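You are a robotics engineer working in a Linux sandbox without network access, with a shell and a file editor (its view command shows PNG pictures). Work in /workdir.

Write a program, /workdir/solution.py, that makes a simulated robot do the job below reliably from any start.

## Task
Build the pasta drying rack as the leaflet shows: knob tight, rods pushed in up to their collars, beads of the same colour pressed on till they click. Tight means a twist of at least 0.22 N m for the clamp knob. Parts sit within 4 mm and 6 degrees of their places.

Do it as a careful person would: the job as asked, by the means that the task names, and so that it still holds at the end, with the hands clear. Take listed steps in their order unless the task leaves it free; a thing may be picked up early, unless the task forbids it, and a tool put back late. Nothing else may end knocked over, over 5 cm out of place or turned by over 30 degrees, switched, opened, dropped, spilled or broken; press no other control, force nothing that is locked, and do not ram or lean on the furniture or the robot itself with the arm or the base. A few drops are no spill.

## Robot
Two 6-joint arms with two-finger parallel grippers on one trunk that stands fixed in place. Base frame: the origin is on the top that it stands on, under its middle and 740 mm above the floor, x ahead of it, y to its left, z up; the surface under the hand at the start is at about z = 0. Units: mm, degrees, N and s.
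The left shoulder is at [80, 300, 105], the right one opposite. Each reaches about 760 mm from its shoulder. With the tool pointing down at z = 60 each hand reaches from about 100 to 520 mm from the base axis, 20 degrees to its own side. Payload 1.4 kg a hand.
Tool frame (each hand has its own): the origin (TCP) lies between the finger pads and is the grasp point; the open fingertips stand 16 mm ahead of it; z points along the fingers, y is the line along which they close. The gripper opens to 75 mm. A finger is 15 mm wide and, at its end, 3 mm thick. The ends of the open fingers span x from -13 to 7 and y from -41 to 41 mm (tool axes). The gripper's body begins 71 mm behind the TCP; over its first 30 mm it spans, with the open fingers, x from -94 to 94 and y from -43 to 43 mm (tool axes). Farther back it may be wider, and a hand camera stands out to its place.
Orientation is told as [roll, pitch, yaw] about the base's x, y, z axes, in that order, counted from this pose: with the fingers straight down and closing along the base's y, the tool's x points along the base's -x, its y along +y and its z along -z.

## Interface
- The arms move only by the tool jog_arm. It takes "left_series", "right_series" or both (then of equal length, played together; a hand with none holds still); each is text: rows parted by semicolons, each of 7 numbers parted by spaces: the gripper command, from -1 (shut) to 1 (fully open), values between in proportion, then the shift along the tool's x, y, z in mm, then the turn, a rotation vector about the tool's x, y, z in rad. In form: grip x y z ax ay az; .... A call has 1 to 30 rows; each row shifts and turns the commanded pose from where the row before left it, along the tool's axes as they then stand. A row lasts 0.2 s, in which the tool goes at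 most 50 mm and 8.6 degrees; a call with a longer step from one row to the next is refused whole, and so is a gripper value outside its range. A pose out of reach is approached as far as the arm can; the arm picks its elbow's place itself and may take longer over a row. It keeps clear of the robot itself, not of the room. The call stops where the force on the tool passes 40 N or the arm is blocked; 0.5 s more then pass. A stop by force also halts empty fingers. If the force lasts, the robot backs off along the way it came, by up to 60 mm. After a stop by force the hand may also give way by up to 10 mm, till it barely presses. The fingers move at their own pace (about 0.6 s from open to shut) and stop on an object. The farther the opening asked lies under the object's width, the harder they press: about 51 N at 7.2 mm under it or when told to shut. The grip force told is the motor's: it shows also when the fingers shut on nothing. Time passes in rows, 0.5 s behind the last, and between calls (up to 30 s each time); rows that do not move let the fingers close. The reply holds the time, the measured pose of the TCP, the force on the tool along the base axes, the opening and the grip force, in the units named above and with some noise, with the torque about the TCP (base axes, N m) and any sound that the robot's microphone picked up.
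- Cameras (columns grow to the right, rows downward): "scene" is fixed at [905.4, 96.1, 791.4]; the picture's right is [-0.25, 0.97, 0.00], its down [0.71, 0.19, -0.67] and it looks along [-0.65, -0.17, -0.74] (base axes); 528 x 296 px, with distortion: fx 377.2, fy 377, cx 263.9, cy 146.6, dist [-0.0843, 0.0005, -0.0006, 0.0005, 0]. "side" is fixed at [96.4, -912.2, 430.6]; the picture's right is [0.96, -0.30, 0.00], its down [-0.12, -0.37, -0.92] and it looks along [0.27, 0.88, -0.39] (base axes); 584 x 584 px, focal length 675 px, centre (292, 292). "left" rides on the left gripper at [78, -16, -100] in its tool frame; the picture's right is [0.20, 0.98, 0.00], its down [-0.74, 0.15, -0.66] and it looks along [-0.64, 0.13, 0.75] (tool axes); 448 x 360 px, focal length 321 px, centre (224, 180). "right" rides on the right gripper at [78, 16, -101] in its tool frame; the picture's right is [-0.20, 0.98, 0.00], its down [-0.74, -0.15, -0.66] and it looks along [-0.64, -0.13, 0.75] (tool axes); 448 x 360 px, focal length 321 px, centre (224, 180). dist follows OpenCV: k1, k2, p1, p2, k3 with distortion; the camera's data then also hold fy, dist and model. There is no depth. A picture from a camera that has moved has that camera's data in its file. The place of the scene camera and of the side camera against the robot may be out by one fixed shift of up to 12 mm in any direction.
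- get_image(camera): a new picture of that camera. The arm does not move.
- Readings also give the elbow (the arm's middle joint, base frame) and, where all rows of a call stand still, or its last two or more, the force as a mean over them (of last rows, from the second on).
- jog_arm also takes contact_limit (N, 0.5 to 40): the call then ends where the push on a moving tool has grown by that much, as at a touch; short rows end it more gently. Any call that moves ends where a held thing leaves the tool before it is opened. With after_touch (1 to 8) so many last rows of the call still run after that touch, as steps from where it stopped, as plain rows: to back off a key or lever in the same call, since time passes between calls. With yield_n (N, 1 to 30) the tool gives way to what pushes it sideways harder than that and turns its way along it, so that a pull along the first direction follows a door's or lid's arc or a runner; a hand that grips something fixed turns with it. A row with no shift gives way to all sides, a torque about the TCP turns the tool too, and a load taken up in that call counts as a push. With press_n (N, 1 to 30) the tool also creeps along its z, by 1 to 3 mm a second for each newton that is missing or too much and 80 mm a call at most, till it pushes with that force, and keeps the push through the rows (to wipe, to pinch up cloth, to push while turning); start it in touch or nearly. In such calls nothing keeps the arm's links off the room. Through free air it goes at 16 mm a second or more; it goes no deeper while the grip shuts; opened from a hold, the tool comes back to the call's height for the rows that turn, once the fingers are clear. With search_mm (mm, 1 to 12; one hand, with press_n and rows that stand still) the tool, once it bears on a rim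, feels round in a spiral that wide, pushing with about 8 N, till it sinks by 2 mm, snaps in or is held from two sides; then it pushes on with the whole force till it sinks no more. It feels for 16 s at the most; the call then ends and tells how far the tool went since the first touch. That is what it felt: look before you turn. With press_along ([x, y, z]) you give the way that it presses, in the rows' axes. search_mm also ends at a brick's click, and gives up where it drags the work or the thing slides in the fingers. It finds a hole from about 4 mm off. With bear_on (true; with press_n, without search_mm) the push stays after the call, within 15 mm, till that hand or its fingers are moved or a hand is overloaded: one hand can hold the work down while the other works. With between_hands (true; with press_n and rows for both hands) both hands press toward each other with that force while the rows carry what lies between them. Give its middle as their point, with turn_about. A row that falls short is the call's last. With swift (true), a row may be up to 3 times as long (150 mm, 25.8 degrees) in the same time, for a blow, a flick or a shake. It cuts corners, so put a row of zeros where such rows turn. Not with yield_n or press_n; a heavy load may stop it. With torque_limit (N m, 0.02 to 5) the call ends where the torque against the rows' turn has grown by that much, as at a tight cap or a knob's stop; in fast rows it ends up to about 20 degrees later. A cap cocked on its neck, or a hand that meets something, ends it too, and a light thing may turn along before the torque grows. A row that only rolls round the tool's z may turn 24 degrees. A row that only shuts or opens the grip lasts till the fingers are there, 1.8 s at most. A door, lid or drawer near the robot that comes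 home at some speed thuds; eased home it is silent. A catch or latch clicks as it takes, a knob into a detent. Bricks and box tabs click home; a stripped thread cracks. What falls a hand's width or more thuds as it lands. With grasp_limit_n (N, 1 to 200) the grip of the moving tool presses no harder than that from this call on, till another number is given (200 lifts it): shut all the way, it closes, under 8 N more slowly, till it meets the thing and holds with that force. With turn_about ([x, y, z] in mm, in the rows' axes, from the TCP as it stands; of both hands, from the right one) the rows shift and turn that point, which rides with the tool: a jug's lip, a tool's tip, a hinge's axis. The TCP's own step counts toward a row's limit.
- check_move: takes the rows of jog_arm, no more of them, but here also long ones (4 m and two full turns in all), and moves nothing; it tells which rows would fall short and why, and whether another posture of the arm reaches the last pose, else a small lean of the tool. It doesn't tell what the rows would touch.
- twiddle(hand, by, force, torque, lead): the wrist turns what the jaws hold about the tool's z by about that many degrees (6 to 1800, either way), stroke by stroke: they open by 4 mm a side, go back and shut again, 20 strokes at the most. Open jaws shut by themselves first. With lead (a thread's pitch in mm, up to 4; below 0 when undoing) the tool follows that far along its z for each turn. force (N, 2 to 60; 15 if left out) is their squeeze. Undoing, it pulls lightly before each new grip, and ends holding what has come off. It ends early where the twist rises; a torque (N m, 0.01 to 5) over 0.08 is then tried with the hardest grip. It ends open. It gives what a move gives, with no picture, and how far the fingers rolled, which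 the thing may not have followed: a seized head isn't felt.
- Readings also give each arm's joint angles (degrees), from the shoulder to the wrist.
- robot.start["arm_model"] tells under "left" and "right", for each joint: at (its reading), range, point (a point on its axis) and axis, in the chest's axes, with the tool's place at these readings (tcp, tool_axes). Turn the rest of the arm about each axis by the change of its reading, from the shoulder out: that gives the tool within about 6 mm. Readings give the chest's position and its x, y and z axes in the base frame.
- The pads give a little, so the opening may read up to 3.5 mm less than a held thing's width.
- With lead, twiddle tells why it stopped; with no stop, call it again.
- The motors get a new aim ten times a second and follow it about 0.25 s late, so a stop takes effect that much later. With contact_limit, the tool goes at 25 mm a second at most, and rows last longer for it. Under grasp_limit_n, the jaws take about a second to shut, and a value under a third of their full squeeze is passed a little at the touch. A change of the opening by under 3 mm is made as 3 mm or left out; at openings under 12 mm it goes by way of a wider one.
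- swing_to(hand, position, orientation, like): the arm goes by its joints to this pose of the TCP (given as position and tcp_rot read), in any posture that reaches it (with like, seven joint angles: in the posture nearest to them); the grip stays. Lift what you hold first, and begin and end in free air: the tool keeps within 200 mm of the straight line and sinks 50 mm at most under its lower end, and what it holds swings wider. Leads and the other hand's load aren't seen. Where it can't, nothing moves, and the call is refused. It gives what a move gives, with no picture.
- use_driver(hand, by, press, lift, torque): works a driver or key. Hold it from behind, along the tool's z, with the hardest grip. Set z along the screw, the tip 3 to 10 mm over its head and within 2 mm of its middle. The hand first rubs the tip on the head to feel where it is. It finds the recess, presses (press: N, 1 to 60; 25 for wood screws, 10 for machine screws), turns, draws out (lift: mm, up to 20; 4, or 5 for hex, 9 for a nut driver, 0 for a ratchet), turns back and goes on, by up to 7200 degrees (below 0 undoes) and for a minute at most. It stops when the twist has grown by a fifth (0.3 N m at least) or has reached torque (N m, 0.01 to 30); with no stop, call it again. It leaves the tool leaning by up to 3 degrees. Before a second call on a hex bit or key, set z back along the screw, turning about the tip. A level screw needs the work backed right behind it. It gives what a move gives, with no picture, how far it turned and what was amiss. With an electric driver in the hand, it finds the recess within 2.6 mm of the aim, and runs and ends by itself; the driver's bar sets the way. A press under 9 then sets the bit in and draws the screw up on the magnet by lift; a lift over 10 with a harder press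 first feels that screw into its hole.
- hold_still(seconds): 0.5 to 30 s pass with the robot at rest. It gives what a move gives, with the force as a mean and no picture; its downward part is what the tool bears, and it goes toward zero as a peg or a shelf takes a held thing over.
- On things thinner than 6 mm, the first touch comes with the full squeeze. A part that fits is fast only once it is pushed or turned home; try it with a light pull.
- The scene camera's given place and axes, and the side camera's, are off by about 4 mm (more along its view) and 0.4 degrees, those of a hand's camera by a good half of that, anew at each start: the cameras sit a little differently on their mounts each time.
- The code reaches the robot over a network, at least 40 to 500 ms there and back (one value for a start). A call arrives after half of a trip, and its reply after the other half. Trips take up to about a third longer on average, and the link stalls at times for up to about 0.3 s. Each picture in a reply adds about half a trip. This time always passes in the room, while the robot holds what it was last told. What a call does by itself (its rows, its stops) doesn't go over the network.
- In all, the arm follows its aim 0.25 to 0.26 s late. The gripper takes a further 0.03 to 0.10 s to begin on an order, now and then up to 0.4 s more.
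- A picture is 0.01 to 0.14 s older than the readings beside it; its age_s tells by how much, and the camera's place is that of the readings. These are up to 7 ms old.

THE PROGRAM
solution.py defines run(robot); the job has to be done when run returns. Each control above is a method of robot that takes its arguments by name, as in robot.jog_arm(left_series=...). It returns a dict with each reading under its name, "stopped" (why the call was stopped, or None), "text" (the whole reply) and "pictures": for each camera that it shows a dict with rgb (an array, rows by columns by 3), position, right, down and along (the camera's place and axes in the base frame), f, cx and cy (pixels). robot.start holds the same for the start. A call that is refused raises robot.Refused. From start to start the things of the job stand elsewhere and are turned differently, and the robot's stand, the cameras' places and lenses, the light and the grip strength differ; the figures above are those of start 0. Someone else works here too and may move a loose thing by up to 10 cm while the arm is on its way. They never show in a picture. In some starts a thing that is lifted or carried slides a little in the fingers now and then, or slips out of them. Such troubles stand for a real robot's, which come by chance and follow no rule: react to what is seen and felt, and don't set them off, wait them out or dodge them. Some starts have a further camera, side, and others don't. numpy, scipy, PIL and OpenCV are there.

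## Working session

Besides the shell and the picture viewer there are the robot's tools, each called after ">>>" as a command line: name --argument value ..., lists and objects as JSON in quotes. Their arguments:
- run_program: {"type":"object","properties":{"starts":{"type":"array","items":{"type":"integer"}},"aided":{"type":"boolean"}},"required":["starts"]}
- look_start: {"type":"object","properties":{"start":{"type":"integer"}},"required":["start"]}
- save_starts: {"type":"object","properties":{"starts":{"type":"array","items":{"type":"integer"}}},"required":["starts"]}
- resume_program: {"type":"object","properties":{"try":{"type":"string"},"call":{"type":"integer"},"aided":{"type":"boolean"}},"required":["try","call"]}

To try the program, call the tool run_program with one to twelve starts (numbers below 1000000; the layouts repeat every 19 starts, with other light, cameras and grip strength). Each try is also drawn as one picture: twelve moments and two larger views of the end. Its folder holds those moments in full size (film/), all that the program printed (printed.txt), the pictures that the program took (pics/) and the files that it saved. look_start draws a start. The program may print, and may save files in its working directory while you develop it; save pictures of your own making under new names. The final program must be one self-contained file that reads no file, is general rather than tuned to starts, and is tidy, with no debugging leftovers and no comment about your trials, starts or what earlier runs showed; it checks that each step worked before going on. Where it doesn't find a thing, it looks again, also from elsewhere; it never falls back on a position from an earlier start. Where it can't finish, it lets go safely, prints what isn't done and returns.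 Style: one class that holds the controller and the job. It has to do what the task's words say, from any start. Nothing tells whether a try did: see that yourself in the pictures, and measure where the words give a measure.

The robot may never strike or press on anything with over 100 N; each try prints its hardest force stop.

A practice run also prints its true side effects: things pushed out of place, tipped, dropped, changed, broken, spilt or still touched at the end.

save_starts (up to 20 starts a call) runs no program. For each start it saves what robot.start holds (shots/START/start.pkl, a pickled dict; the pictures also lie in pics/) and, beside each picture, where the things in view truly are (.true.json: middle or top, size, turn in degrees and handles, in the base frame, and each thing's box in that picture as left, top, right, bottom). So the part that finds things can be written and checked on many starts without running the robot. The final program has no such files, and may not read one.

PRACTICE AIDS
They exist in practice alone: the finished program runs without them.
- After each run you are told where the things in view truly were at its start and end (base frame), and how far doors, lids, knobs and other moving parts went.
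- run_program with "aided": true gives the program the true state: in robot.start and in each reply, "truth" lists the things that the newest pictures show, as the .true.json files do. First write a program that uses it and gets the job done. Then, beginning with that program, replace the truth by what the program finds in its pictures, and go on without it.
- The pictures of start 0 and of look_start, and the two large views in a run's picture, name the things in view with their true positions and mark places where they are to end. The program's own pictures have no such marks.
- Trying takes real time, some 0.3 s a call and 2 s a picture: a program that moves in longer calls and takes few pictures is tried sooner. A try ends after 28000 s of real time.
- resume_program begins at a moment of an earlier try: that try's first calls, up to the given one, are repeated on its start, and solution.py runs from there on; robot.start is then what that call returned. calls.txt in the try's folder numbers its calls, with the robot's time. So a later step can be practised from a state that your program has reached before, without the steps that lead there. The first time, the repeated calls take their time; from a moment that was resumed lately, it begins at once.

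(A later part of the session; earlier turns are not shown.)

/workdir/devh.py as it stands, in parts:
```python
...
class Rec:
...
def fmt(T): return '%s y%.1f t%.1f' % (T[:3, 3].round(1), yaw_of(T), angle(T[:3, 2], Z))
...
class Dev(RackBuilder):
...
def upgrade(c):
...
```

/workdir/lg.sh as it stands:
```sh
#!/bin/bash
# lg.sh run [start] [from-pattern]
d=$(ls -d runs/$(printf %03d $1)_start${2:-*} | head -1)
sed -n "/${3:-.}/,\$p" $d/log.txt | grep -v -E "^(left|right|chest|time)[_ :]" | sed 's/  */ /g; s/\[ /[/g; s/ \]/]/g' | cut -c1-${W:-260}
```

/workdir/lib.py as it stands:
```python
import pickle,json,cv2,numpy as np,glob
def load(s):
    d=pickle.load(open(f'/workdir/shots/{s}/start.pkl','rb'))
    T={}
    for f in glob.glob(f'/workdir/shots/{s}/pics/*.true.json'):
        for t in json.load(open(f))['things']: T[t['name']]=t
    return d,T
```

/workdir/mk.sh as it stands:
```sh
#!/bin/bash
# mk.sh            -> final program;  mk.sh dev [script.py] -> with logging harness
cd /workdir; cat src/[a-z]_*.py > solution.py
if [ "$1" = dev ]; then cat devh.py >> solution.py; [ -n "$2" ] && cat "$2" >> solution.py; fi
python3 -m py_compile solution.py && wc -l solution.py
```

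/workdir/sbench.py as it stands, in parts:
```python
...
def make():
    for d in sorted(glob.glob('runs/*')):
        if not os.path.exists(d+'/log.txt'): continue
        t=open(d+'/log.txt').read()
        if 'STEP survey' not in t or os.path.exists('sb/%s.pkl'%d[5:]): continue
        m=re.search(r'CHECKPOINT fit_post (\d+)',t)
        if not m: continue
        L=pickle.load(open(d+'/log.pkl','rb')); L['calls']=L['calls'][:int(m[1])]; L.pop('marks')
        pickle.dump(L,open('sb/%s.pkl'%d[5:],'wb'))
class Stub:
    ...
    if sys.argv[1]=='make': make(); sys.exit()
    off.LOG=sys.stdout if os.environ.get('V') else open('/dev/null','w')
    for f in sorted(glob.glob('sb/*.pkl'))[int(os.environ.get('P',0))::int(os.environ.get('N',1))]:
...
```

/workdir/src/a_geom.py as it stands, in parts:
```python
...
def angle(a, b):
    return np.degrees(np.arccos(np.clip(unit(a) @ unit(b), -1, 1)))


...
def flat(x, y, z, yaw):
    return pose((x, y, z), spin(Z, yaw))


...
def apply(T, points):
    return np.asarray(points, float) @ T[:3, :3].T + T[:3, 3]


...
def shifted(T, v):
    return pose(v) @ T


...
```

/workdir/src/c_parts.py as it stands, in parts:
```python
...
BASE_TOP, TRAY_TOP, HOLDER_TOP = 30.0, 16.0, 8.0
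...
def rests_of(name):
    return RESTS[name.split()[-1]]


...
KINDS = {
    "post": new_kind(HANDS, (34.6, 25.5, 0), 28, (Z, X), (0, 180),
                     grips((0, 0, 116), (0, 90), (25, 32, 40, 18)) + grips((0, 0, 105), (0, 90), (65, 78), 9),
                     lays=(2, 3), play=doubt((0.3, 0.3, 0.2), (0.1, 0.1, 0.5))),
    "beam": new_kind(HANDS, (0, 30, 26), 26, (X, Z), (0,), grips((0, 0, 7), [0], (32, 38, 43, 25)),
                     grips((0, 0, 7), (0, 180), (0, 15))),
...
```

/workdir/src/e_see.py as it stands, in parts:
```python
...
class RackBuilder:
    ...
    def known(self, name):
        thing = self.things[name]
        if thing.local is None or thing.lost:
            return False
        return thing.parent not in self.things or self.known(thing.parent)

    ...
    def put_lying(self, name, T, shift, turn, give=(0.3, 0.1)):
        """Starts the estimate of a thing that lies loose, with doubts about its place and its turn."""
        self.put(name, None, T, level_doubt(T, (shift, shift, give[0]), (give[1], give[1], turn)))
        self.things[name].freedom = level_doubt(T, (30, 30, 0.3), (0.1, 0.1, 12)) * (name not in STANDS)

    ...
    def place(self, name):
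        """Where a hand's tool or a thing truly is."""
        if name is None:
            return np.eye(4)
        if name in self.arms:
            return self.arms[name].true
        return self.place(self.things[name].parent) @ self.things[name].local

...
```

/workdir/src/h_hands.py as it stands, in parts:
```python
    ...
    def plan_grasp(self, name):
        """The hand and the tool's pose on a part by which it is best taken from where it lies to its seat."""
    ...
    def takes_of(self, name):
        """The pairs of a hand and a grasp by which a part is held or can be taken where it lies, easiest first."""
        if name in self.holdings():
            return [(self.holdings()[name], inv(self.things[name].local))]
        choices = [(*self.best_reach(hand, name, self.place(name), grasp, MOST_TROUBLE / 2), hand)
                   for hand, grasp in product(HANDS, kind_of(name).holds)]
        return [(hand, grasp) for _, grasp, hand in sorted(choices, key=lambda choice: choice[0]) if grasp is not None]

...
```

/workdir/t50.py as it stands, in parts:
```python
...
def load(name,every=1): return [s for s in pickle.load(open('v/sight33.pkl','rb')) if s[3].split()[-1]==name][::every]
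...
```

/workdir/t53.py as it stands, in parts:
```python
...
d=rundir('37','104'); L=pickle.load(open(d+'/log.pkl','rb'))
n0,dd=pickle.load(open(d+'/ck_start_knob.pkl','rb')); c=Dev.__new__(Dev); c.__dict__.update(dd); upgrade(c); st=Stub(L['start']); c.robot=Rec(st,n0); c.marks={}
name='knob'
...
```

```bash
cd /workdir; cat src/d_arm.py | sed -n 1,118p; cat src/i_fit.py
```

```text
# ---------------------------------------------------------------- the arms

OTHER = {"left": "right", "right": "left"}
FULL_GAP = 75.0
SELF_GUARDS = (26.0, 18.5)  # room between a gripper and its own arm: ample, and the least that the robot allows
STIFFNESS = np.radians([80, 80, 80, 10, 10, 10])  # N m for each degree by which a joint trails its command
FRICTION = 0.2  # degrees by which a moving joint trails its command
LINK_MASSES = (1.4, 1.0, 0.45, 0.4, 0.7)
# Joint errors in degrees, by rows: fixed offset, sag for each N m, backlash, and what is new after each move.
JOINT_ERRORS = np.array([[0, -0.2, 0, 0, 0, 0], [0, 0.05, 0.12, 0.1, 0.1, 0],
                         [-0.12, -0.03, -0.02, -0.02, -0.03, -0.02], [0, 0, 0, 0, 0, 0]])
JOINT_DOUBTS = np.array([[0.8, 0.6, 1.3, 3, 3, 2.5], [0.01, 0.08, 0.15, 0.25, 0.4, 0.01], [0.05] * 6,
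                         [0.05, 0.05, 0.06, 0.1, 0.1, 0.1]])


def new_arm(model, chest):
    joints = [i for i, (low, high) in enumerate(model["range"]) if high > low]
    points = np.array(model["point"])[joints] + chest
    tool = pose(np.add(model["tcp"], chest), Rotation.from_matrix(np.array(model["tool_axes"]).T).as_matrix())
    foot = points[0] * (1, 1, 0)
    return SimpleNamespace(
        joints=joints, zero=np.array(model["at"])[joints], limits=np.array(model["range"])[joints].T, points=points,
        axes=unit(np.array(model["axis"])[joints]), tool=tool, foot=foot,
        links=[tube_shape(a, b, radius, ARM_GUARD)
               for a, b, radius in [(foot + 20 * Z, foot + 90 * Z, 48), *zip(points[1:], points[2:], (36, 40, 42))]],
        errors=JOINT_ERRORS.copy(), shift=np.zeros(3), play=np.zeros(6), q=np.array(model["at"])[joints],
        slack=np.zeros(6), sag=np.zeros(6), push=np.zeros(6), grip=1.0, held=None, width=0.0)


def chain(arm, q):
    """The tool's pose, a point and the axis of each joint, and how each link has moved from the model."""
    T, links = np.eye(4), []
    for point, turn in zip(arm.points, arm.axes * np.radians(q - arm.zero)[:, None]):
        R = rot(turn)
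        T = T @ pose(point - R @ point, R)
        links.append(T)
    links = np.array(links)
    points = np.einsum("kij,kj->ki", links[:, :3, :3], arm.points) + links[:, :3, 3]
    return T @ arm.tool, points, np.einsum("kij,kj->ki", links[:, :3, :3], arm.axes), links


def error_factors(arm, q):
    """What the rows of the joint errors are multiplied by in this posture."""
    T, points, axes, _ = chain(arm, q)
    centres = np.vstack([(points[1:3] + points[2:4]) / 2, points[4:], points[5] + 50 * T[:3, 2]])
    weights = np.triu(np.ones((6, 5)), -1) * LINK_MASSES * 9.81e-3
    levers = weights @ centres - weights.sum(1, keepdims=True) * points
    return np.array([np.ones(6), (np.cross(levers, -Z) * axes).sum(1), arm.play, np.ones(6)])


def joint_errors(arm, q):
    return (arm.errors * error_factors(arm, q)).sum(0)


def bearing(arm, point):
    """The compass direction of a point as seen from the arm's foot."""
    return np.degrees(np.arctan2(point[1] - arm.foot[1], point[0] - arm.foot[0]))


def heading_of(T):
    return yaw_of(T @ pose(R=TOOL_DOWN))


def strain(arm, T):
    """A quick rating of a tool pose: low with level jaws and fingers that point down and away from the arm's foot."""
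    if T[2, 2] > 0.3 or abs(T[2, 1]) > 0.8:
        return np.inf
    return 12 * abs(T[2, 1]) + abs(wrap(heading_of(T) - bearing(arm, T[:3, 3]))) / 30


def solve_joints(arm, T, q=None):
    """The joint angles that put the model's tool at T, found from q on; None where there are none."""
    if q is None:
        turn = bearing(arm, apply(T, apply(inv(arm.tool), arm.points[5])))
        roll = wrap(heading_of(T) - turn)
        q = np.array([turn * arm.axes[0, 2], 10, 90, 55, 90, np.clip(roll, -110, 110) * arm.axes[5, 2]])
    for _ in range(30):
        now, points, axes, _ = chain(arm, q)
        miss = np.r_[T[:3, 3] - now[:3, 3], 200 * rotvec(T[:3, :3] @ now[:3, :3].T)]
        if miss @ miss < 1e-3:
            return q
        slopes = np.c_[np.cross(axes, now[:3, 3] - points), 200 * axes]
        step = np.degrees(np.linalg.solve(slopes @ slopes.T + 25 * np.eye(6), slopes @ miss))
        q = q + step * min(1, 25 / np.abs(step).max())
    return None


def joint_room(arm, q):
    """How many degrees the nearest joint is from its stop."""
    return -np.inf if q is None else min((q - arm.limits[0]).min(), (arm.limits[1] - q).min())


def flex(arm, q, force, twist=(0, 0, 0), point=(0, 0, 0)):
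    """By how many degrees the command must lead the joints for the tool to exert a force (N) and a twist (N m)."""
    T, points, axes, _ = chain(arm, q)
    return ((np.cross(apply(T, point) - points, force) / 1000 + twist) * axes).sum(1) / STIFFNESS


def tool_reading(reply, hand):
    turn = Rotation.from_euler("xyz", reply[hand + "_tcp_rot"], degrees=True).as_matrix()
    return pose(reply[hand + "_position"], turn @ TOOL_DOWN)


def paced(poses, pace):
    """Poses along the given ones, at most pace mm apart (a degree counts as 6 mm), starting and ending gently."""
    steps = [offset(a, b) for a, b in zip(poses, poses[1:])]
    marks = np.r_[0, np.cumsum([max(*size_of(step) * (1, 6), 1e-6) for step in steps])]
    count = 1
    while True:
        lengths = np.minimum(np.minimum(np.arange(count) + 1, count - np.arange(count)) / 3, 1)
        if lengths.sum() * pace >= marks[-1]:
            break
        count += 1
    places = np.interp(np.cumsum(lengths) / lengths.sum() * marks[-1], marks, np.arange(len(poses)))
    starts = np.minimum(places.astype(int), len(steps) - 1)
    return [blend(poses[i], poses[i + 1], place - i) for i, place in zip(starts, places)]

    # ------------------------------------------------------------ fitting a part

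    def off_seat(self, name):
        """Where a part's tip is against its seat, in its parent's axes."""
        seat = SEATS[name]
        return apply(inv(self.place(seat.parent)) @ self.place(name), seat.tip) - apply(seat.local, seat.tip)

    def short_of_seat(self, name):
        return -self.off_seat(name) @ SEATS[name].way

    def near_seat(self, name, short, aside):
        off_line = np.linalg.norm(np.cross(self.off_seat(name), SEATS[name].way))
        return self.short_of_seat(name) < short and off_line < aside

    def way_in(self, name):
        """The direction in which a part goes to its seat."""
        return self.place(SEATS[name].parent)[:3, :3] @ SEATS[name].way

    def leave_in(self, name, short=0.0):
        """Notes that a part sits on its parent, so far short of its seat, and may slide there."""
        seat = SEATS[name]
        self.fitted.add(name)
        self.put(name, seat.parent, shifted(seat.local, -short * seat.way), kind_of(name).play)
        self.things[name].freedom = doubt(20 * np.abs(seat.way), 0)

    def renew_rack(self, but=None):
        """Finds the base if it is lost, and sets the estimates back: the base's level, post and beam in their seats."""
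        self.locate("base")
        self.loosen("base", doubt(1, (1, 1, 0.5)))
        T = self.place("base")
        self.expect("base", None, flat(*T[:2, 3], 0, yaw_of(T)), doubt((50, 50, 0.2), (0.05, 0.05, 50)))
        for name in self.fitted & {"post", "beam"} - {but}:
            yaw = np.clip(yaw_of(self.things[name].local), -3, 3)
            self.put(name, SEATS[name].parent, SEATS[name].local @ flat(0, 0, 0, yaw), kind_of(name).play)
            self.things[name].freedom = doubt(0, 0)

    def allow_for_play(self):
        """Work on the rods rocks the rack and turns the beam in its play."""
        if "knob" in self.fitted:
            self.loosen("base", doubt((0.4, 0.4, 0.1), (0.4, 0.4, 0.2)))
            self.loosen("beam", doubt(0.1, (0.1, 0.1, 0.8)))

    def tool_at(self, name, local, back, aside=0):
        """The tool's pose with its part a length back from the seat."""
        seat = SEATS[name]
        return self.tool_for(name, self.place(seat.parent) @ shifted(local, aside - back * seat.way))

    def bring(self, name):
        """Takes a part to just before its seat. Gives the hand, and the seat as it suits that hand."""
        self.renew_rack()
        hand = self.fetch(name)
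        self.make_room(hand)
        _, local = self.best_seat(hand, name, inv(self.things[name].local))
        need(local is not None and self.travel(hand, self.tool_at(name, local, SEATS[name].over + HOVER)),
             f"there is no way to the seat of the {name}")
        return hand, local

    def take_hold(self, name, better=()):
        """Takes hold of a part in its hole, by one of the better grasps if it can. Gives the hand and the seat."""
        kind, seat = kind_of(name), SEATS[name]
        choices = [(*self.best_reach(hand, name, self.place(name), grasp), hand, 0.7 * rank)
                   for (rank, grasp), hand in product(enumerate([*better, *kind.grasps]), kind.hands)]
        _, grasp, hand, _ = min(choices, key=lambda choice: choice[0] + choice[3])
        need(grasp is not None, f"the {name} is out of reach")
        self.allow_for_play()
        self.grip(hand, name, grasp)
        self.expect(name, seat.parent, shifted(seat.local, -self.short_of_seat(name) * seat.way),
                    doubt(0.5 + 20 * np.abs(seat.way), 1 + 50 * np.abs(seat.way)))
        return hand, seat.local

    def watch(self, hand, name, local):
        """Posts the other hand's camera where it sees the parent while the part goes in."""
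        seat, extra = SEATS[name], []
        for back in np.linspace(0, seat.over, 3):
            T = self.tool_at(name, local, back)
            q = self.aim(hand, T)
            extra += self.load(hand, T) + ([] if q is None else self.bodies(hand, q))
        points, distance, toward, lean = seat.watch
        toward *= np.sign(self.arms[hand].foot[1])
        self.go_see(OTHER[hand], apply(self.place(seat.parent), points), distance, toward, lean, 125, extra)

    def sight(self, hand, name):
        """Looks at a held part and its parent with both hands' cameras. The beam may stand in for the parent."""
        parent = SEATS[name].parent
        self.allow_for_play()
        seen = [self.look(eye, *self.rack_with(parent), name) for eye in (OTHER[hand], hand)]
        if not any(view.get(other) for view in seen for other in {parent} | self.fitted & {"beam"}):
            self.things["base"].lost = True
            need(False, f"the {parent} is not where it was")
        need(any(view[name] for view in seen), f"the {name} does not show in the fingers")

    def advance(self, hand, name, local, probe, aside):
        """Takes a part in as deep as the probe. Tells whether it has kept up with the hand's command."""
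        back = SEATS[name].depth - probe
        self.move(hand, self.tool_at(name, local, back, aside), 3 if probe < 30 else 6)
        if self.short_of_seat(name) < back + 4.5 and probe < 30 and back:
            self.sight(hand, name)
        return self.short_of_seat(name) < back + 4.5

    def line_up(self, hand, name, local, aside):
        """Takes a held part's tip to just before its hole, or so far aside of that."""
        seat = SEATS[name]
        self.sight(hand, name)
        self.weigh(hand)
        for _ in range(3):
            self.move(hand, self.tool_at(name, local, seat.depth + 3.5, aside), 4)
            self.weigh(hand)
            if np.linalg.norm(np.cross(seat.way, self.off_seat(name) - aside)) < 1.2:
                break

    def enter(self, hand, name, local):
        """Finds the way in for a held part: straight on, or else by rubbing it on the rim, here and there."""
        seat = SEATS[name]
        if seat.over > seat.depth:
            self.sight(hand, name)
            self.move(hand, self.tool_at(name, local, seat.depth + 10), 6)
        for attempt, aside in enumerate([0, 0, 0, *3 * ring(seat.way, 4)]):
            self.line_up(hand, name, local, aside)
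            if attempt:
                self.move(hand, self.tool_at(name, local, seat.depth, aside), 3)
                self.rub(hand, name, 2 if seat.way[2] else 1.5, 2.5)
                aside = self.off_seat(name) + self.short_of_seat(name) * seat.way
            if self.advance(hand, name, local, seat.probes[0], aside) and self.near_seat(name, seat.depth, 7):
                tip, along = adjoint(pose(seat.tip)), np.abs(seat.way @ local[:3, :3])
                self.expect(name, seat.parent, shifted(local, -self.short_of_seat(name) * seat.way),
                            tip @ doubt(0.7 + 50 * along, 50) @ tip.T)
                return
            self.move(hand, self.tool_at(name, local, seat.depth + 9, aside), 5)
        need(False, f"the {name} found no way in")

    def rub(self, hand, name, force, reach=0.0):
        """Presses a caught part on lightly and sweeps its tip to and fro, in ever new directions, so that it slips in.

        The sweeps just overcome the friction and go on by the reach; meanwhile the part wiggles about its way."""
        arm, way = self.arms[hand], self.way_in(name)
        tip, (first, second), poses = apply(self.things[name].local, SEATS[name].tip), ring(way, 4)[:2], []
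        for turn in np.r_[0, np.linspace(0, np.pi, 57)]:
            side = np.sin(8 * turn) * (np.cos(turn) * first + np.sin(turn) * second)
            arm.push = flex(arm, arm.q, force * (way + 1.1 * side), point=tip)
            wiggle = spin(way, SEATS[name].wiggle * np.sin(19 * turn))
            T = turned(chain(arm, arm.q + arm.sag + arm.push)[0], wiggle, apply(arm.reading, tip))
            poses.append(shifted(T, reach * side))
        self.drive({hand: poses})
        self.loosen("base", doubt((1.5, 1.5, 0), (0, 0, 0.7)))

    def work_in(self, hand, name, local):
        """Takes an entered part on, stage by stage. Where it catches or binds, it is eased back and lined up anew."""
        seat = SEATS[name]
        for before, probe in zip(seat.probes, seat.probes[1:]):
            caught, attempt = probe < 30, 0
            while self.short_of_seat(name) > seat.depth - probe and not self.advance(hand, name, local, probe, 0):
                attempt += 1
                need(attempt < 8, f"the {name} is stuck in its hole")
                back = seat.depth - before + 2 if caught else self.short_of_seat(name) + 2
                aside = self.random.normal(size=2) @ ring(seat.way, 4)[:2] * 0.3 * (attempt - 1)
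                self.move(hand, self.tool_at(name, local, back, aside), 4)
                if attempt % 2 == 0 or not caught:
                    self.sight(hand, name)
                    self.move(hand, self.tool_at(name, local, back, aside), 4)
                if caught:
                    self.weigh(hand)
                    self.move(hand, self.tool_at(name, local, back - 3, aside), 3)
                    self.rub(hand, name, min(1 + 0.25 * attempt, 2))

    def insert(self, name):
        """Gets a part into its hole, as deep as it goes without a push. Gives the hand and the seat."""
        entered = name in self.fitted
        hand, local = self.take_hold(name) if entered else self.bring(name)
        self.watch(hand, name, local)
        if not entered:
            self.enter(hand, name, local)
        self.work_in(hand, name, local)
        return hand, local

    def push_home(self, hand, local):
        """Pushes the part in a hand home, checks that it is, and lets go."""
        name = self.arms[hand].held
        for more in (0, 1, 2):
            self.move(hand, self.tool_at(name, local, 0), 5, (SEATS[name].force + more) * self.way_in(name))
            self.sight(hand, name)
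            if self.short_of_seat(name) < 2:
                break
        need(self.short_of_seat(name) < 3, f"the {name} did not go home")
        self.release(hand)

    def release(self, hand, short=0.0):
        """Lets go of a part that sits so far short of its seat."""
        name = self.arms[hand].held
        self.leave_in(name, short)
        self.let_go(hand, kind_of(name).opening)

    def is_home(self, name):
        """Looks whether a fitted part sits in its seat."""
        self.renew_rack(name)
        self.allow_for_play()
        self.loosen(name, doubt(3 * np.abs(SEATS[name].way), 0))
        for hand in kind_of(name).hands:
            self.make_room(hand)
            if self.go_see(hand, apply(self.place(name), -20 * SEATS[name].way), 240, None, 20):
                if self.see_or_lose(hand, name):
                    return self.short_of_seat(name) < 3
        need(False, f"the {name} can't be seen in its seat")

    def fit(self, name):
        if name not in self.fitted or not self.is_home(name):
            self.push_home(*self.insert(name))

    def draw_off(self, hand, name):
        """Draws a part back from its seat in short steps, which keep the pull light. Tells whether it came."""
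        stalls = 0
        while self.short_of_seat(name) < SEATS[name].over + HOVER - 5 and stalls < 3:
            before = self.short_of_seat(name)
            self.move(hand, shifted(self.place(hand), -10 * self.way_in(name)), 5)
            stalls += self.short_of_seat(name) < before + 4
        return stalls < 3

    def recover(self):
        """After a failed attempt: ends any push, draws a loose part off its seat and takes the hands off the rack."""
        self.drive({hand: self.commands(hand, [self.place(hand)], 10) for hand in HANDS})
        for name, hand in self.holdings().items():
            seat = SEATS[name]
            if name not in self.fitted and self.near_seat(name, seat.over + 5, 25):
                deep = self.near_seat(name, min(seat.stays, seat.depth - 3), 6)
                if deep or not self.draw_off(hand, name) and seat.stays > 0:
                    self.fitted.add(name)
        for hand, arm in self.arms.items():
            if arm.held in self.fitted:
                self.release(hand, max(self.short_of_seat(arm.held), 0))
            elif not arm.held and self.clearance(hand, arm.q, self.solids(), 8) < 8:
                self.let_go(hand, 18 * (arm.grip == -1))
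```

```bash
cd /workdir; ./mk.sh dev >/dev/null; cat off.py | head -30; cat > t60.py <<'E'
from sbench import *
import off
off.LOG=open('/dev/null','w')
d='runs/037_start104'; L=pickle.load(open(d+'/log.pkl','rb'))
n0,dd=pickle.load(open(d+'/ck_start_knob.pkl','rb')); c=Dev.__new__(Dev); c.__dict__.update(dd); upgrade(c); c.robot=Rec(Stub(L['start']),n0); c.marks={}
for n in c.things:
    if c.things[n].local is not None and n.split()[-1] in KINDS or n in('base','tray','leaflet'): print(n,fmt(c.place(n)),c.known(n))
c.things['knob'].lost=False
for r in (1,3):
  for yaw in range(0,360,20):
    T=flat(0,0,0,yaw)@rests_of('knob')[r].T; ctr=apply(T,c.things['knob'].shape.centre)
    T=shifted(T,np.array([351-ctr[0],196-ctr[1],TRAY_TOP]))
    c.put_lying('knob',T,1,1)
    tk=c.takes_of('knob'); pg=c.plan_grasp('knob')
    print(r,yaw,'axis',T[:3,2].round(2),len(tk),[(h,round(angle(g[:3,2],-Z))) for h,g in tk],pg[0])
E
python3 t60.py
```

```text
# offline: load the whole source + harness, replay recorded calls
import sys,glob,pickle,os
for _f in sorted(glob.glob('/workdir/src/[a-y]_*.py')): globals().setdefault('_src',[]).append(open(_f).read())
exec(compile(''.join(_src)+open('/workdir/devh.py').read(),'src','exec'))
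from mont import mont
from lib import load
from dev import draw,rundir,tpose
from shapes_dev import NAMES
LOG=sys.stdout; CKS=False
def runlog(n,st=None):
    L=pickle.load(open(rundir(n,st)+'/log.pkl','rb'))
    for c in L['calls']:
        for p in c[3].get('pictures',{}).values():
            if 'jpg' in p: p['rgb']=cv2.imdecode(p['jpg'],1)
    return L
class Replay:
    Refused=RuntimeError
    def __init__(s,L): s.start=L['start']; s.it=iter(L['calls']); s.fake=not any(c[2].get('camera')=='scene' for c in L['calls'])
    def __getattr__(s,k):
        def call(**kw):
            if kw.get('camera')=='scene' and s.fake: return s.start
            c=next(s.it); assert c[1]==k,(c[0],c[1],k); return c[3]
        return call
def truth_poses(t):
    o={NAMES[n][0]:tpose(v,NAMES[n][2],NAMES[n][1]) for n,v in t.items() if n in NAMES}
    if 'pasta drying rack leaflet' in t: o['leaflet']=tpose(t['pasta drying rack leaflet'],0,90)@pose((-96.5,0,0))
    return o
def overlay(L,n,marks=None,scale=1,crop=None,gamma=.7):
    c=[c for c in L['calls'] if c[0]==n][0]; cam=c[2]['camera']; v=SimpleNamespace(rgb=c[3]['pictures'][cam]['rgb']); it=[]
    for name,ok,px,sup in (L['marks'] if marks is None else marks).get(n,[]):
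tray [330.2 198.4  -0.2] y-2.3 t0.2 True
leaflet [470.3 -39.5   0. ] y0.2 t0.0 True
base [253.2 -20.3   0.1] y1.0 t0.0 True
post [253.2 -20.2   8.2] y0.9 t0.1 True
beam [253.6 -20.3 151.3] y0.8 t0.3 True
disc [253.5 -20.1 164.2] y0.9 t0.1 True
red rod [ 317.7 -324.6   29. ] y4.7 t0.0 True
red bead [246.2 211.2  26. ] y-1.3 t0.0 True
yellow rod [ 367.3 -321.1   29. ] y4.6 t0.1 True
yellow bead [301.6 209.1  26. ] y-2.5 t0.0 True
green rod [ 417.1 -317.3   28.9] y4.7 t0.0 True
green bead [248.7 285.5  26.1] y0.4 t0.0 True
blue rod [ 267.9 -328.7   29.1] y4.4 t0.1 True
blue bead [304.2 283.9  26. ] y-0.1 t0.0 True
1 0 axis [1. 0. 0.] 0 [] None
1 20 axis [0.94 0.34 0.  ] 0 [] None
1 40 axis [0.77 0.64 0.  ] 0 [] None
1 60 axis [0.5  0.87 0.  ] 2 [('left', 70), ('left', 58)] left
1 80 axis [0.17 0.98 0.  ] 2 [('left', 70), ('left', 58)] left
1 100 axis [-0.17  0.98  0.  ] 1 [('left', 70)] None
1 120 axis [-0.5   0.87  0.  ] 0 [] None
1 140 axis [-0.77  0.64  0.  ] 0 [] None
1 160 axis [-0.94  0.34  0.  ] 0 [] None
1 180 axis [-1.  0.  0.] 1 [('right', 58)] right
1 200 axis [-0.94 -0.34  0.  ] 0 [] None
1 220 axis [-0.77 -0.64  0.  ] 0 [] None
1 240 axis [-0.5  -0.87  0.  ] 1 [('left', 70)] None
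1 260 axis [-0.17 -0.98  0.  ] 1 [('left', 70)] None
1 280 axis [ 0.17 -0.98  0.  ] 1 [('left', 70)] None
1 300 axis [ 0.5  -0.87  0.  ] 1 [('right', 58)] right
1 320 axis [ 0.77 -0.64  0.  ] 0 [] None
1 340 axis [ 0.94 -0.34  0.  ] 0 [] None
3 0 axis [0.94 0.   0.34] 1 [('left', 70)] None
3 20 axis [0.88 0.32 0.34] 2 [('left', 70), ('left', 58)] left
3 40 axis [0.72 0.6  0.34] 3 [('left', 70), ('left', 58), ('left', 50)] left
3 60 axis [0.47 0.81 0.34] 5 [('left', 70), ('left', 58), ('left', 50), ('left', 42), ('left', 35)] left
3 80 axis [0.16 0.93 0.34] 5 [('left', 70), ('left', 35), ('left', 58), ('left', 42), ('left', 50)] left
3 100 axis [-0.16  0.93  0.34] 4 [('left', 70), ('left', 58), ('left', 50), ('left', 42)] left
3 120 axis [-0.47  0.81  0.34] 0 [] None
3 140 axis [-0.72  0.6   0.34] 0 [] None
3 160 axis [-0.88  0.32  0.34] 0 [] None
3 180 axis [-0.94  0.    0.34] 1 [('right', 42)] right
3 200 axis [-0.88 -0.32  0.34] 0 [] None
3 220 axis [-0.72 -0.6   0.34] 2 [('left', 70), ('left', 58)] left
3 240 axis [-0.47 -0.81  0.34] 4 [('left', 70), ('left', 58), ('left', 42), ('left', 50)] left
3 260 axis [-0.16 -0.93  0.34] 4 [('left', 70), ('left', 58), ('left', 50), ('left', 42)] left
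3 280 axis [ 0.16 -0.93  0.34] 3 [('left', 70), ('left', 58), ('left', 50)] left
3 300 axis [ 0.47 -0.81  0.34] 3 [('left', 70), ('right', 35), ('left', 58)] right
3 320 axis [ 0.72 -0.6   0.34] 1 [('left', 70)] None
3 340 axis [ 0.88 -0.32  0.34] 1 [('left', 70)] None
```

```bash
cd /workdir; grep -l "slipped" runs/*/printed.txt | while read f; do echo "$f: $(grep slipped $f | sort | uniq -c | tr '\n' ';' | cut -c1-200)"; done; ls -d runs/03[1-8]* | wc -l; grep -n "MOST_TROUBLE\|GOOD_RACK\|EASIEST" src/*.py | head -5; cat src/e_see.py
```

```text
runs/036_start92/printed.txt:       1 Trouble: the beam slipped out of the fingers;
runs/038_start113/printed.txt:       1 Trouble: the beam slipped out of the fingers;
50
src/e_see.py:8:MOST_TROUBLE, GOOD_RACK, EASIEST_RACK = 40.0, 20.0, 10.0
src/h_hands.py:36:        kind, best = kind_of(name), (MOST_TROUBLE, None, None)
src/h_hands.py:76:        choices = [(*self.best_reach(hand, name, self.place(name), grasp, MOST_TROUBLE / 2), hand)
src/h_hands.py:86:        for limit, count in ((8, 400), (MOST_TROUBLE / 2, 1500)):
src/h_hands.py:179:        if hand and self.best_seat(hand, name, inv(self.things[name].local))[0] < MOST_TROUBLE:


# ---------------------------------------------------------------- the controller and the job

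MODEL_DOUBT, STRAY = doubt(0.2, 0.15), doubt(2, 0.5)
LEAST_MATCH, LEAST_WORTH = 0.45, 0.45
SURPRISE = 25.0
MOST_TROUBLE, GOOD_RACK, EASIEST_RACK = 40.0, 20.0, 10.0
FREE_FORCE, DRAG_FORCE, TIGHT = 5.0, 4.0, 0.46
STANDS = ("tray", "holder")
REGIONS = {"base": ((300, 0), 220), "tray": ((320, 230), 160), "holder": ((320, -300), 160), "leaflet": ((450, 0), 160)}


class RackBuilder:
    """Keeps one joint estimate of the arms' errors, the cameras and the parts, and builds the rack with it."""

    def __init__(self, robot):
        self.robot, self.random, self.swerve, self.guard = robot, np.random.default_rng(0), 0, SELF_GUARDS[0]
        self.spread, self.things, self.arms, self.fitted = np.zeros((0, 0)), {}, {}, set()
        for hand in HANDS:
            self.arms[hand] = new_arm(robot.start["arm_model"][hand], np.array(robot.start["chest position"]))
            self.arms[hand].slot = self.add_unknowns(np.diag(JOINT_DOUBTS.ravel() ** 2))
            self.arms[hand].shift_slot = self.add_unknowns(np.eye(3) * 40 ** 2)
        self.read(robot.start)
        for hand, arm in self.arms.items():
            self.expect(hand, None, arm.reading, doubt(3, 50))
            arm.command = arm.reading
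            arm.mount = inv(arm.reading) @ new_view(robot.start["pictures"][hand]).T
            self.add_thing(hand + " camera", new_shape())
            self.put(hand + " camera", hand, arm.mount, doubt(2.5, 0.25))
            self.add_thing(hand + " fingers", finger_outline())
            self.put(hand + " fingers", hand, np.eye(4), doubt(0.15, 0.1))
        self.add_thing("scene camera", new_shape())
        self.put("scene camera", None, new_view(robot.start["pictures"]["scene"]).T, doubt(9, 0.45))
        self.add_thing("mast", tube_shape((30, 0, 0), (-20, 0, 400), 45))
        self.put("mast", None, np.eye(4), doubt(0, 0))
        self.add_thing("tray", tray_shape(), 9)
        self.add_thing("holder", holder_shape(), 9)
        self.add_thing("leaflet", leaflet_shape(), 10, roughness=15)
        self.add_thing("base", base_shape(), 9)
        self.add_thing("post", post_shape(), 6)
        self.add_thing("beam", beam_shape(), 6)
        self.add_thing("disc", disc_shape())
        self.add_thing("knob", knob_shape())
        for colour in HOLES:
            self.add_thing(colour + " rod", rod_shape(colour))
            self.add_thing(colour + " bead", bead_shape(colour))

    # ------------------------------------------------------------ the estimate

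    def add_unknowns(self, spread):
        first = len(self.spread)
        self.spread = block_diag(self.spread, spread)
        return slice(first, len(self.spread))

    def add_thing(self, name, shape, step=4, roughness=1.0):
        """A search for the thing tries places a step apart; its freedom tells how it may move unnoticed."""
        self.things[name] = SimpleNamespace(shape=shape, step=step, roughness=roughness, parent=None, local=None,
                                            lost=False, misses=0, freedom=np.zeros((6, 6)),
                                            slot=self.add_unknowns(np.zeros((6, 6))))

    def known(self, name):
        thing = self.things[name]
        if thing.local is None or thing.lost:
            return False
        return thing.parent not in self.things or self.known(thing.parent)

    def put(self, name, parent, local, spread):
        """Starts a thing's estimate anew, as a pose on its parent (a hand, another thing or the table)."""
        thing = self.things[name]
        thing.parent, thing.local, thing.lost = parent, local, False
        self.spread[thing.slot] = self.spread[:, thing.slot] = 0
        self.spread[thing.slot, thing.slot] = spread

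    def put_lying(self, name, T, shift, turn, give=(0.3, 0.1)):
        """Starts the estimate of a thing that lies loose, with doubts about its place and its turn."""
        self.put(name, None, T, level_doubt(T, (shift, shift, give[0]), (give[1], give[1], turn)))
        self.things[name].freedom = level_doubt(T, (30, 30, 0.3), (0.1, 0.1, 12)) * (name not in STANDS)

    def loosen(self, name, spread):
        slot = self.things[name].slot
        self.spread[slot, slot] += spread

    def place(self, name):
        """Where a hand's tool or a thing truly is."""
        if name is None:
            return np.eye(4)
        if name in self.arms:
            return self.arms[name].true
        return self.place(self.things[name].parent) @ self.things[name].local

    def motions(self, name):
        """How a hand or thing moves in the base frame with each of the unknowns."""
        slopes = np.zeros((6, len(self.spread)))
        if name in self.arms:
            slopes[:, self.arms[name].slot] = self.arms[name].slopes
            slopes[:3, self.arms[name].shift_slot] = np.eye(3)
        elif name is not None:
            slopes = self.motions(self.things[name].parent)
            slopes[:, self.things[name].slot] += adjoint(self.place(name))
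        return slopes

    def slopes_between(self, frame, name):
        """How a thing moves against a frame with each of the unknowns, along its own axes."""
        return adjoint(inv(self.place(name))) @ (self.motions(name) - self.motions(frame))

    def spread_between(self, frame, name):
        slopes = self.slopes_between(frame, name)
        return slopes @ self.spread @ slopes.T

    def refresh(self, hand):
        arm = self.arms[hand]
        factors = error_factors(arm, arm.q)
        T, points, axes, _ = chain(arm, arm.q + (arm.errors * factors).sum(0))
        twists = np.radians(np.c_[np.cross(points + arm.shift, axes), axes].T)
        arm.true = shifted(T, arm.shift)
        arm.slopes = (twists[:, None] * factors).reshape(6, -1)

    def learn(self, slopes, information, pull):
        """One Kalman step; pull is the measured difference times its information."""
        shared = self.spread @ slopes.T
        gain = shared @ np.linalg.inv(np.eye(6) + information @ slopes @ shared)
        change = gain @ pull
        self.spread = self.spread - gain @ information @ shared.T
        self.spread = (self.spread + self.spread.T) / 2
        for thing in self.things.values():
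            if thing.local is not None:
                thing.local = nudge(thing.local, change[thing.slot])
        for hand, arm in self.arms.items():
            arm.errors = arm.errors + change[arm.slot].reshape(arm.errors.shape)
            arm.shift = arm.shift + change[arm.shift_slot]
            self.refresh(hand)

    def expect(self, name, frame, local, spread):
        """Takes it as measured that a thing lies at a pose in a frame."""
        information = np.linalg.inv(spread)
        miss = offset(self.place(name), self.place(frame) @ local)
        self.learn(self.slopes_between(frame, name), information, information @ miss)

    def attach(self, name, parent):
        """From now on the thing moves with this parent."""
        thing, change = self.things[name], np.eye(len(self.spread))
        change[thing.slot] = self.slopes_between(parent, name)
        thing.parent, thing.local = parent, inv(self.place(parent)) @ self.place(name)
        self.spread = change @ self.spread @ change.T

    def note_posture(self, hand, reading, near):
        """Takes in a new reading of the tool; joints that have turned sit anew in their backlash."""
        arm = self.arms[hand]
        q = solve_joints(arm, reading, near)
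        q = near if q is None else q
        turn = q - arm.q
        arm.play = np.clip(arm.play + turn / 0.15, -1, 1)
        kept = np.ones(len(self.spread))
        kept[arm.slot][-6:] = np.exp(-np.abs(turn) / 3)
        arm.errors[-1] *= kept[arm.slot][-6:]
        self.spread *= np.outer(kept, kept)
        self.spread[arm.slot, arm.slot] += np.diag((1 - kept[arm.slot] ** 2) * JOINT_DOUBTS.ravel() ** 2)
        arm.q, arm.reading = q, reading
        self.refresh(hand)

    def read(self, reply):
        for hand, arm in self.arms.items():
            self.note_posture(hand, tool_reading(reply, hand), np.array(reply[hand + "_joint angles"])[arm.joints])
            arm.gap, arm.force = reply[hand + "_finger_gap"], np.array(reply[hand + "_force"])
        return reply

    # ------------------------------------------------------------ seeing

    def picture(self, hand):
        view = new_view(self.robot.get_image(camera=hand)["pictures"][hand])
        arm, other = self.arms[hand], OTHER[hand]
        view.camera, view.hand, view.reading, view.q = hand + " camera", hand, view.T @ inv(arm.mount), arm.q
        view.fingers, view.bodies = hand_shape(round(arm.gap), False), self.bodies(other, self.arms[other].q)
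        return self.recall(view)

    def recall(self, view):
        """Sets the estimate to the posture in which a view was taken."""
        if view.hand:
            self.note_posture(view.hand, view.reading, view.q)
        view.T = self.place(view.camera)
        return view

    def holdings(self):
        return {arm.held: hand for hand, arm in self.arms.items() if arm.held}

    def body(self, name):
        return self.things[name].shape, self.place(name)

    def solids(self, but=()):
        """The things' shapes and poses. A lost one still counts if it stood on another."""
        return [self.body(name) for name, thing in self.things.items()
                if name not in but and (self.known(name) or thing.parent) and thing.shape.solids]

    def blockers(self, view, name):
        """All that may hide a thing in a view."""
        if not self.things[name].shape.solids:
            return [(*body, 0.7) for body in self.solids()]
        own = [(view.fingers, view.T @ inv(self.things[view.camera].local))] if view.hand else []
        return [(*body, 0.7) for body in self.solids([name]) + view.bodies + own]

    def track(self, view, name, guess=None, least=LEAST_MATCH, reach=12):
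        """Fits a thing near its expected pose. Tells whether it is there, or None if the view doesn't show it."""
        thing, expected, spread = self.things[name], self.place(name), self.spread_between(view.camera, name)
        blockers = self.blockers(view, name)
        starts = [expected] if guess is None else [guess, expected]
        edges = outline(view, thing.shape, starts[0], blockers)
        if len(edges.points) < 20 or np.ptp(edges.pixels, axis=0).max() < 14:
            return None
        slopes = edge_slopes(view, expected, edges)
        blur = np.sqrt(((slopes @ spread) * slopes).sum(1).mean())
        room = 4 * spread + doubt(0.8, 0.6)
        if blur > 2.5 and guess is None:
            steps = self.random.multivariate_normal(np.zeros(6), spread * min(1, 8 / blur) ** 2, 5)
            starts += [nudge(starts[0], step) for step in steps]
        fit = best_fit(view, thing.shape, starts, expected, room, blockers, int(np.clip(3 + 2 * blur, 4, reach)))
        if fit and fit.match < 0.65 and name in SEATS:
            wider = STRAY + thing.freedom * bool(thing.parent)
            starts = [nudge(expected, step) for step in self.random.multivariate_normal(np.zeros(6), wider, 40)]
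            moved = best_fit(view, thing.shape, starts, expected, room + wider, blockers, 9)
            if moved and moved.match > max(fit.match + 0.15, 0.6) and moved.count > 0.6 * fit.count:
                fit, room = moved, room + wider
        if fit is None or fit.match < least:
            return False
        step = offset(expected, fit.T)
        noise = thing.roughness ** 2 * MODEL_DOUBT + sight_doubt(view, fit) + doubt(*0.1 * size_of(step))
        if surprise(step, spread + noise) > SURPRISE:
            if surprise(step, spread + noise + thing.freedom) < SURPRISE:
                self.loosen(name, thing.freedom)
            else:
                noise = noise + np.outer(step, step)
        soften = np.linalg.inv(np.eye(6) + fit.information @ noise)
        pull = (fit.information + np.linalg.inv(room)) @ step
        self.learn(self.slopes_between(view.camera, name), soften @ fit.information, soften @ pull)
        view.T, thing.lost = self.place(view.camera), False
        return True

    def ground(self, point, but=None):
        """The heights on which a thing at a point of the base frame may rest: two where it is near an edge."""
        levels = []
        for name, top in (("base", BASE_TOP), ("tray", TRAY_TOP), ("holder", HOLDER_TOP)):
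            if name != but and self.known(name):
                beyond = (np.abs(apply(inv(self.place(name)), point)) - self.things[name].shape.high)[:2].max()
                if beyond < -10:
                    return [top]
                levels += [top] * int(beyond < 10)
        return levels + [0.0]

    def crowded(self, name, T):
        """Whether a part at T would reach into another one."""
        others = [self.body(other) for other in SEATS if other != name and self.known(other)]
        return name in SEATS and any(gap_between((self.things[name].shape, T), body, 0) < -3 for body in others)

    def judge(self, views, name, T, give):
        """How well the views show a thing that lies about at T, and its fit in each of them."""
        fits, shape, votes = [], self.things[name].shape, 0
        turn = 800 / np.linalg.norm(np.ptp(apply(T, shape.cloud)[:, :2], axis=0))
        for view in views:
            sway = adjoint(inv(T)) @ view.sway
            spread = sway @ self.spread @ sway.T + level_doubt(T, (6, 6, give[0]), (give[1], give[1], turn))
            blockers = self.blockers(view, name)
            fits.append(fit_edges(view, shape, T, T, spread, blockers, 9))
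            votes += bore_vote(view, shape, fits[-1].T, blockers) if fits[-1] else 0
        shown = [fit for fit in fits if fit]
        if not shown:
            return 0, fits
        match = np.average([fit.match for fit in shown], weights=[fit.count for fit in shown])
        share = min(sum(fit.edges.share for fit in shown), 1)
        colours = np.concatenate([fit.colours for fit in shown])
        worth = (match + 0.2 * np.clip(votes, -1, 0)) * min(share / 0.3, 1) * share ** 0.15
        worth *= 1 - 0.5 * (1 - colours).sum() / (len(colours) + 3)
        return worth * (0.7 if self.crowded(name, T) else 1), fits

    def guess_places(self, views, name, rest, centre, reach, levels, count):
        """The likeliest poses of a thing that lies in one way, on one of the levels, within reach of a centre."""
        shape, guesses = self.things[name].shape, []
        for view, level in product(views, [level for level in levels if rest.level in (None, level)]):
            poses = [flat(0, 0, level, turn) @ rest.T for turn in rest.turns]
            for score, T in search_places(view, shape, poses, centre, reach, self.things[name].step):
                if score > 0.08 and (len(levels) == 1 or level in self.ground(apply(T, shape.centre), name)):
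                    guesses.append((score, T))
        guesses = [T for _, T in sorted(guesses, key=lambda guess: -guess[0])[:count]]
        return guesses + [turned(T, spin(Z, turn), apply(T, shape.centre)) for T in guesses[:2] for turn in rest.twins]

    def find(self, views, name, centre, reach, levels=(0,), rests=None):
        """Searches views for a thing that lies in its usual way or in one of the given ones."""
        rests, guesses, verdicts = rests or rests_of(name)[:1], [], []
        for view in views:
            view.sway = self.motions(self.recall(view).camera)
        for rest in rests:
            count = 8 if rest is rests[0] else 4
            guesses += [(T, rest) for T in self.guess_places(views, name, rest, centre, reach, levels, count)]
        for _ in range(3):
            verdicts += [(*self.judge(views, name, T, rest.give), T, rest) for T, rest in guesses]
            verdicts.sort(key=lambda entry: (LEAST_WORTH + 0.015 * entry[3].give[0] - entry[0])
                          * sum(fit.count for fit in entry[1] if fit))
            guesses = [(slid(T, max(filter(None, fits), key=lambda fit: fit.match * fit.count).T), rest)
                       for worth, fits, T, rest in verdicts[:3] if worth]
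        if not verdicts or verdicts[0][0] < LEAST_WORTH:
            return False
        _, fits, T, rest = verdicts[0]
        sightings = [(view, inv(view.T) @ fit.T, fit.match * fit.count) for view, fit in zip(views, fits) if fit]
        self.put_lying(name, T, 30, 12, rest.give)
        for view, local, _ in sorted(sightings, key=lambda sighting: -sighting[2]):
            self.track(self.recall(view), name, view.T @ local, reach=4)
        return True

    def behold(self, hand):
        """Takes a picture and improves the estimate by the near stands that it shows."""
        view = self.picture(hand)
        for name in filter(self.known, STANDS):
            if np.linalg.norm((self.place(name) - view.T)[:3, 3]) < 430:
                self.track(view, name)
        return view

    def look(self, hand, *names):
        """Takes a picture, follows the named things and those in the hands in it, and tells which it saw."""
        view = self.behold(hand)
        seen = {name: self.known(name) and self.track(view, name) for name in dict.fromkeys([*names, *self.holdings()])}
        for name in set(filter(seen.get, seen)) - self.fitted - {self.arms[OTHER[hand]].held}:
            if bore_vote(view, *self.body(name), self.blockers(view, name)) < -0.8:
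                self.turn_about(name)
        return seen

    def turn_about(self, name):
        """A part has its bore at the other end than was thought."""
        thing = self.things[name]
        thing.local, thing.lost = thing.local @ flat(0, 0, 0, 180), True
        if name in self.holdings():
            self.take_in_hand(self.holdings()[name], name)
        need(False, f"the {name} is the other way round")
```

```bash
cd /workdir; W=220 ./lg.sh 36 92 | grep -n -B22 -A12 "slipped" | cut -c1-220; ls runs/038_start113/pics | grep png | sed -n 20,70p | tr '\n' ' '
```

```text
199-#87 t225 PIC right
200- beam True m0.84 n195 d[-0.2 0.1 0.1] [0.2 0. -0.] -> [523.1 -362.6 47.6] y0.1 t0.2
201-#88 t227 r 6r d[2.8 -2.9 -30.8] at[526.8 -365.7 26.3] dq[-0.1 0.2 0.3 -0.7 0.2 0.] F[-0.9 0.6 0.3] M[-0.01, 0.05, 0.0] g29.4 
202-#89 t228 r 4r d[-1.5 0.3 -4.9] at[525.3 -365.3 21.4] dq[0. 0.8 -0.5 -0.3 0.2 0.3] F[2.3 -1.1 1.5] M[-0.02, 0.2, 0.03] g29.4 
203-#90 t229 r 1r d[0. -0.8 0.2] at[525.3 -366.1 21.6] dq[0.1 -0. 0.4 -0.9 0.1 0.2] F[4.8 -1.2 1.8] M[-0.01, 0.08, 0.0] g29.4 
204-#91 t230 r 1r d[0.5 0.2 -0.4] at[525.8 -365.9 21.2] dq[-0.1 0.2 -0.1 -0.5 0.1 0.] F[1.1 -0.6 0.4] M[0.01, 0.06, 0.01] g55.4 
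205-#92 t232 r 7r d[-12.7 1.5 37.6] at[513.1 -364.4 58.7] dq[-0.2 -0.1 -1.1 0.5 0.1 -0.3] F[-0.3 -1.1 -0.7] M[0.01, 0.01, -0.02] g55.4 
206-#93 t232 PIC right
207- beam True m0.88 n223 d[-0.8 -0.7 -0.5] [-0. 0.1 -0.2] -> [524.6 -365.5 13.] y-0.2 t0.0
208- LAID beam [524.6 -365.5 13.] y-0.2 t0.0 cpu 41
209-#94 t234 r 1r d[0.1 -0.2 -0.1] at[513.6 -364.2 59.3] dq[-0.2 -0.1 -1.1 0.5 0.1 -0.3] F[0.7 0.4 -0.7] M[0.02, 0.0, -0.01] g55.4 
210-#95 t236 r 7r d[-22.7 0.4 -4.8] at[490.8 -363.8 54.5] dq[-0.3 -0.3 0.1 -0.2 -0.4 0.] F[4.8 -0.7 0.2] M[0.0, 0.12, -0.07] g55.4 
211-#96 t236 PIC right
212- beam True m0.79 n159 d[-4.1 0.7 -0.6] [-0.1 0. 0.1] -> [524. -365.5 13.] y-0.1 t0.0
213-#97 t238 r 6r d[15.8 -1.1 -22.] at[509.3 -365.4 34.5] dq[0. 0.6 -0.4 -0.8 -0.4 0.3] F[-1.3 -0.3 -0.3] M[0.02, 0.05, 0.04] g55.4 
214-#98 t238 PIC right
215- beam True m0.79 n124 d[-1.1 0.9 -0.4] [-0.1 -0.1 0.2] -> [523.8 -365.2 12.9] y-0.0 t0.0
216-#99 t240 r 5r d[15.1 0.4 -15.5] at[525. -365.3 19.8] dq[0. 0.2 0.1 -0.8 0. 0.2] F[-0.6 1.1 2.7] M[0.08, 0.08, 0.04] g55.4 
217-#100 t241 r 1r d[1.3 -0.2 0.9] at[526.3 -365.5 20.7] dq[0.1 0.3 -0.1 -0.2 0.1 0.2] F[-0.7 -0.4 1.8] M[0.0, 0.15, 0.03] g29.6 
218-#101 t243 r 6r d[-4.6 1. 20.5] at[521.7 -364.5 41.1] dq[-0. -0.7 -0.6 -0.7 -0.4 -0.] F[-0.3 -1.2 -2.2] M[-0.01, -0.03, 0.04] g29.6 
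219-#102 t243 PIC right
220- beam True m0.76 n54 d[-0.4 0.5 -1.1] [-0.4 0.1 0.2] -> [518.6 -364.1 32.4] y-0.2 t1.7
221:!!! FAIL the beam slipped out of the fingers
222-=== RECOVER
223- TRUTH base [258 -76 15] y-91 t0 e[1 2 1] | post [258 -76 99] y-91 t0 e[1 2 -1] | beam [525 -364 13] y-92 t0 e[0 -1 114]
224-#104 t247 l 1r d[-0.2 1.7 0.] at[250.2 339.8 202.7] dq[0.4 -0.2 -0.5 0.8 -0.1 0.3] F[0.3 0.2 0.4] M[-0.02, -0.01, 0.0] g53.6 
225-#104 t247 r 1r d[0.3 -0. 0.1] at[526.4 -365.4 136.4] dq[-0.1 0. 0.2 -0.6 0. 0.1] F[-1.5 0.7 -1.1] M[0.02, 0.01, -0.02] g0.0 
226-#105 t250 r 10r d[-128.3 31.5 23.9] at[398.1 -333.8 160.3] dq[0.3 0.4 -0.3 0. 0.4 0.6] F[-5.1 0.6 -3.7] M[0.04, -0.03, 0.0] g0.0 
227-#106 t250 PIC right
228- beam True m0.80 n280 d[-0.7 3.9 0.6] [0. -0. 3.9] -> [524.7 -361.6 13.] y-2.1 t0.0
229- find beam True 27.6s [(0.7, [525, -359, 18], 0, 0), (0.7, [519, -359, 18], 0, 0), (0.7, [519, -365, 18], -6, 0), (0.7, [519, -365, 18], -6, 0)]
230-#107 t274 r 7r d[21.9 -68.5 -18.2] at[420.4 -401.9 142.4] dq[0.1 0.1 0. -0.1 -0.1 0.2] F[3.3 -0.4 0.7] M[-0.02, 0.01, 0.03] g0.0 
231-#108 t274 PIC right
232- beam True m0.84 n269 d[-0.2 -2.6 0.8] [-0.2 0.1 -2.3] -> [524.8 -364. 13.] y-2.3 t0.0
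233- beam True m0.80 n281 d[-0.7 2.1 -0.] [0. 0. 0.1] -> [524.5 -363. 13.] y-2.3 t0.0
042_left.png 045_left.png 051_left.png 055_right.png 056_left.png 060_right.png 061_left.png 065_right.png 066_left.png 074_left.png 076_left.png 085_left.png 089_left.png 091_left.png 098_left.png 101_left.png 104_left.png 107_left.png 112_left.png 116_right.png 117_left.png 119_right.png 120_left.png 123_right.png 124_left.png 127_right.png 128_left.png 136_left.png 138_left.png 144_left.png 147_right.png 148_left.png 153_right.png 154_left.png 157_right.png 158_left.png 166_left.png 168_left.png 174_left.png 178_right.png 179_left.png 182_right.png 183_left.png 192_right.png 219_right.png 240_right.png 260_right.png 280_right.png 300_right.png 306_right.png 331_left.png 
```

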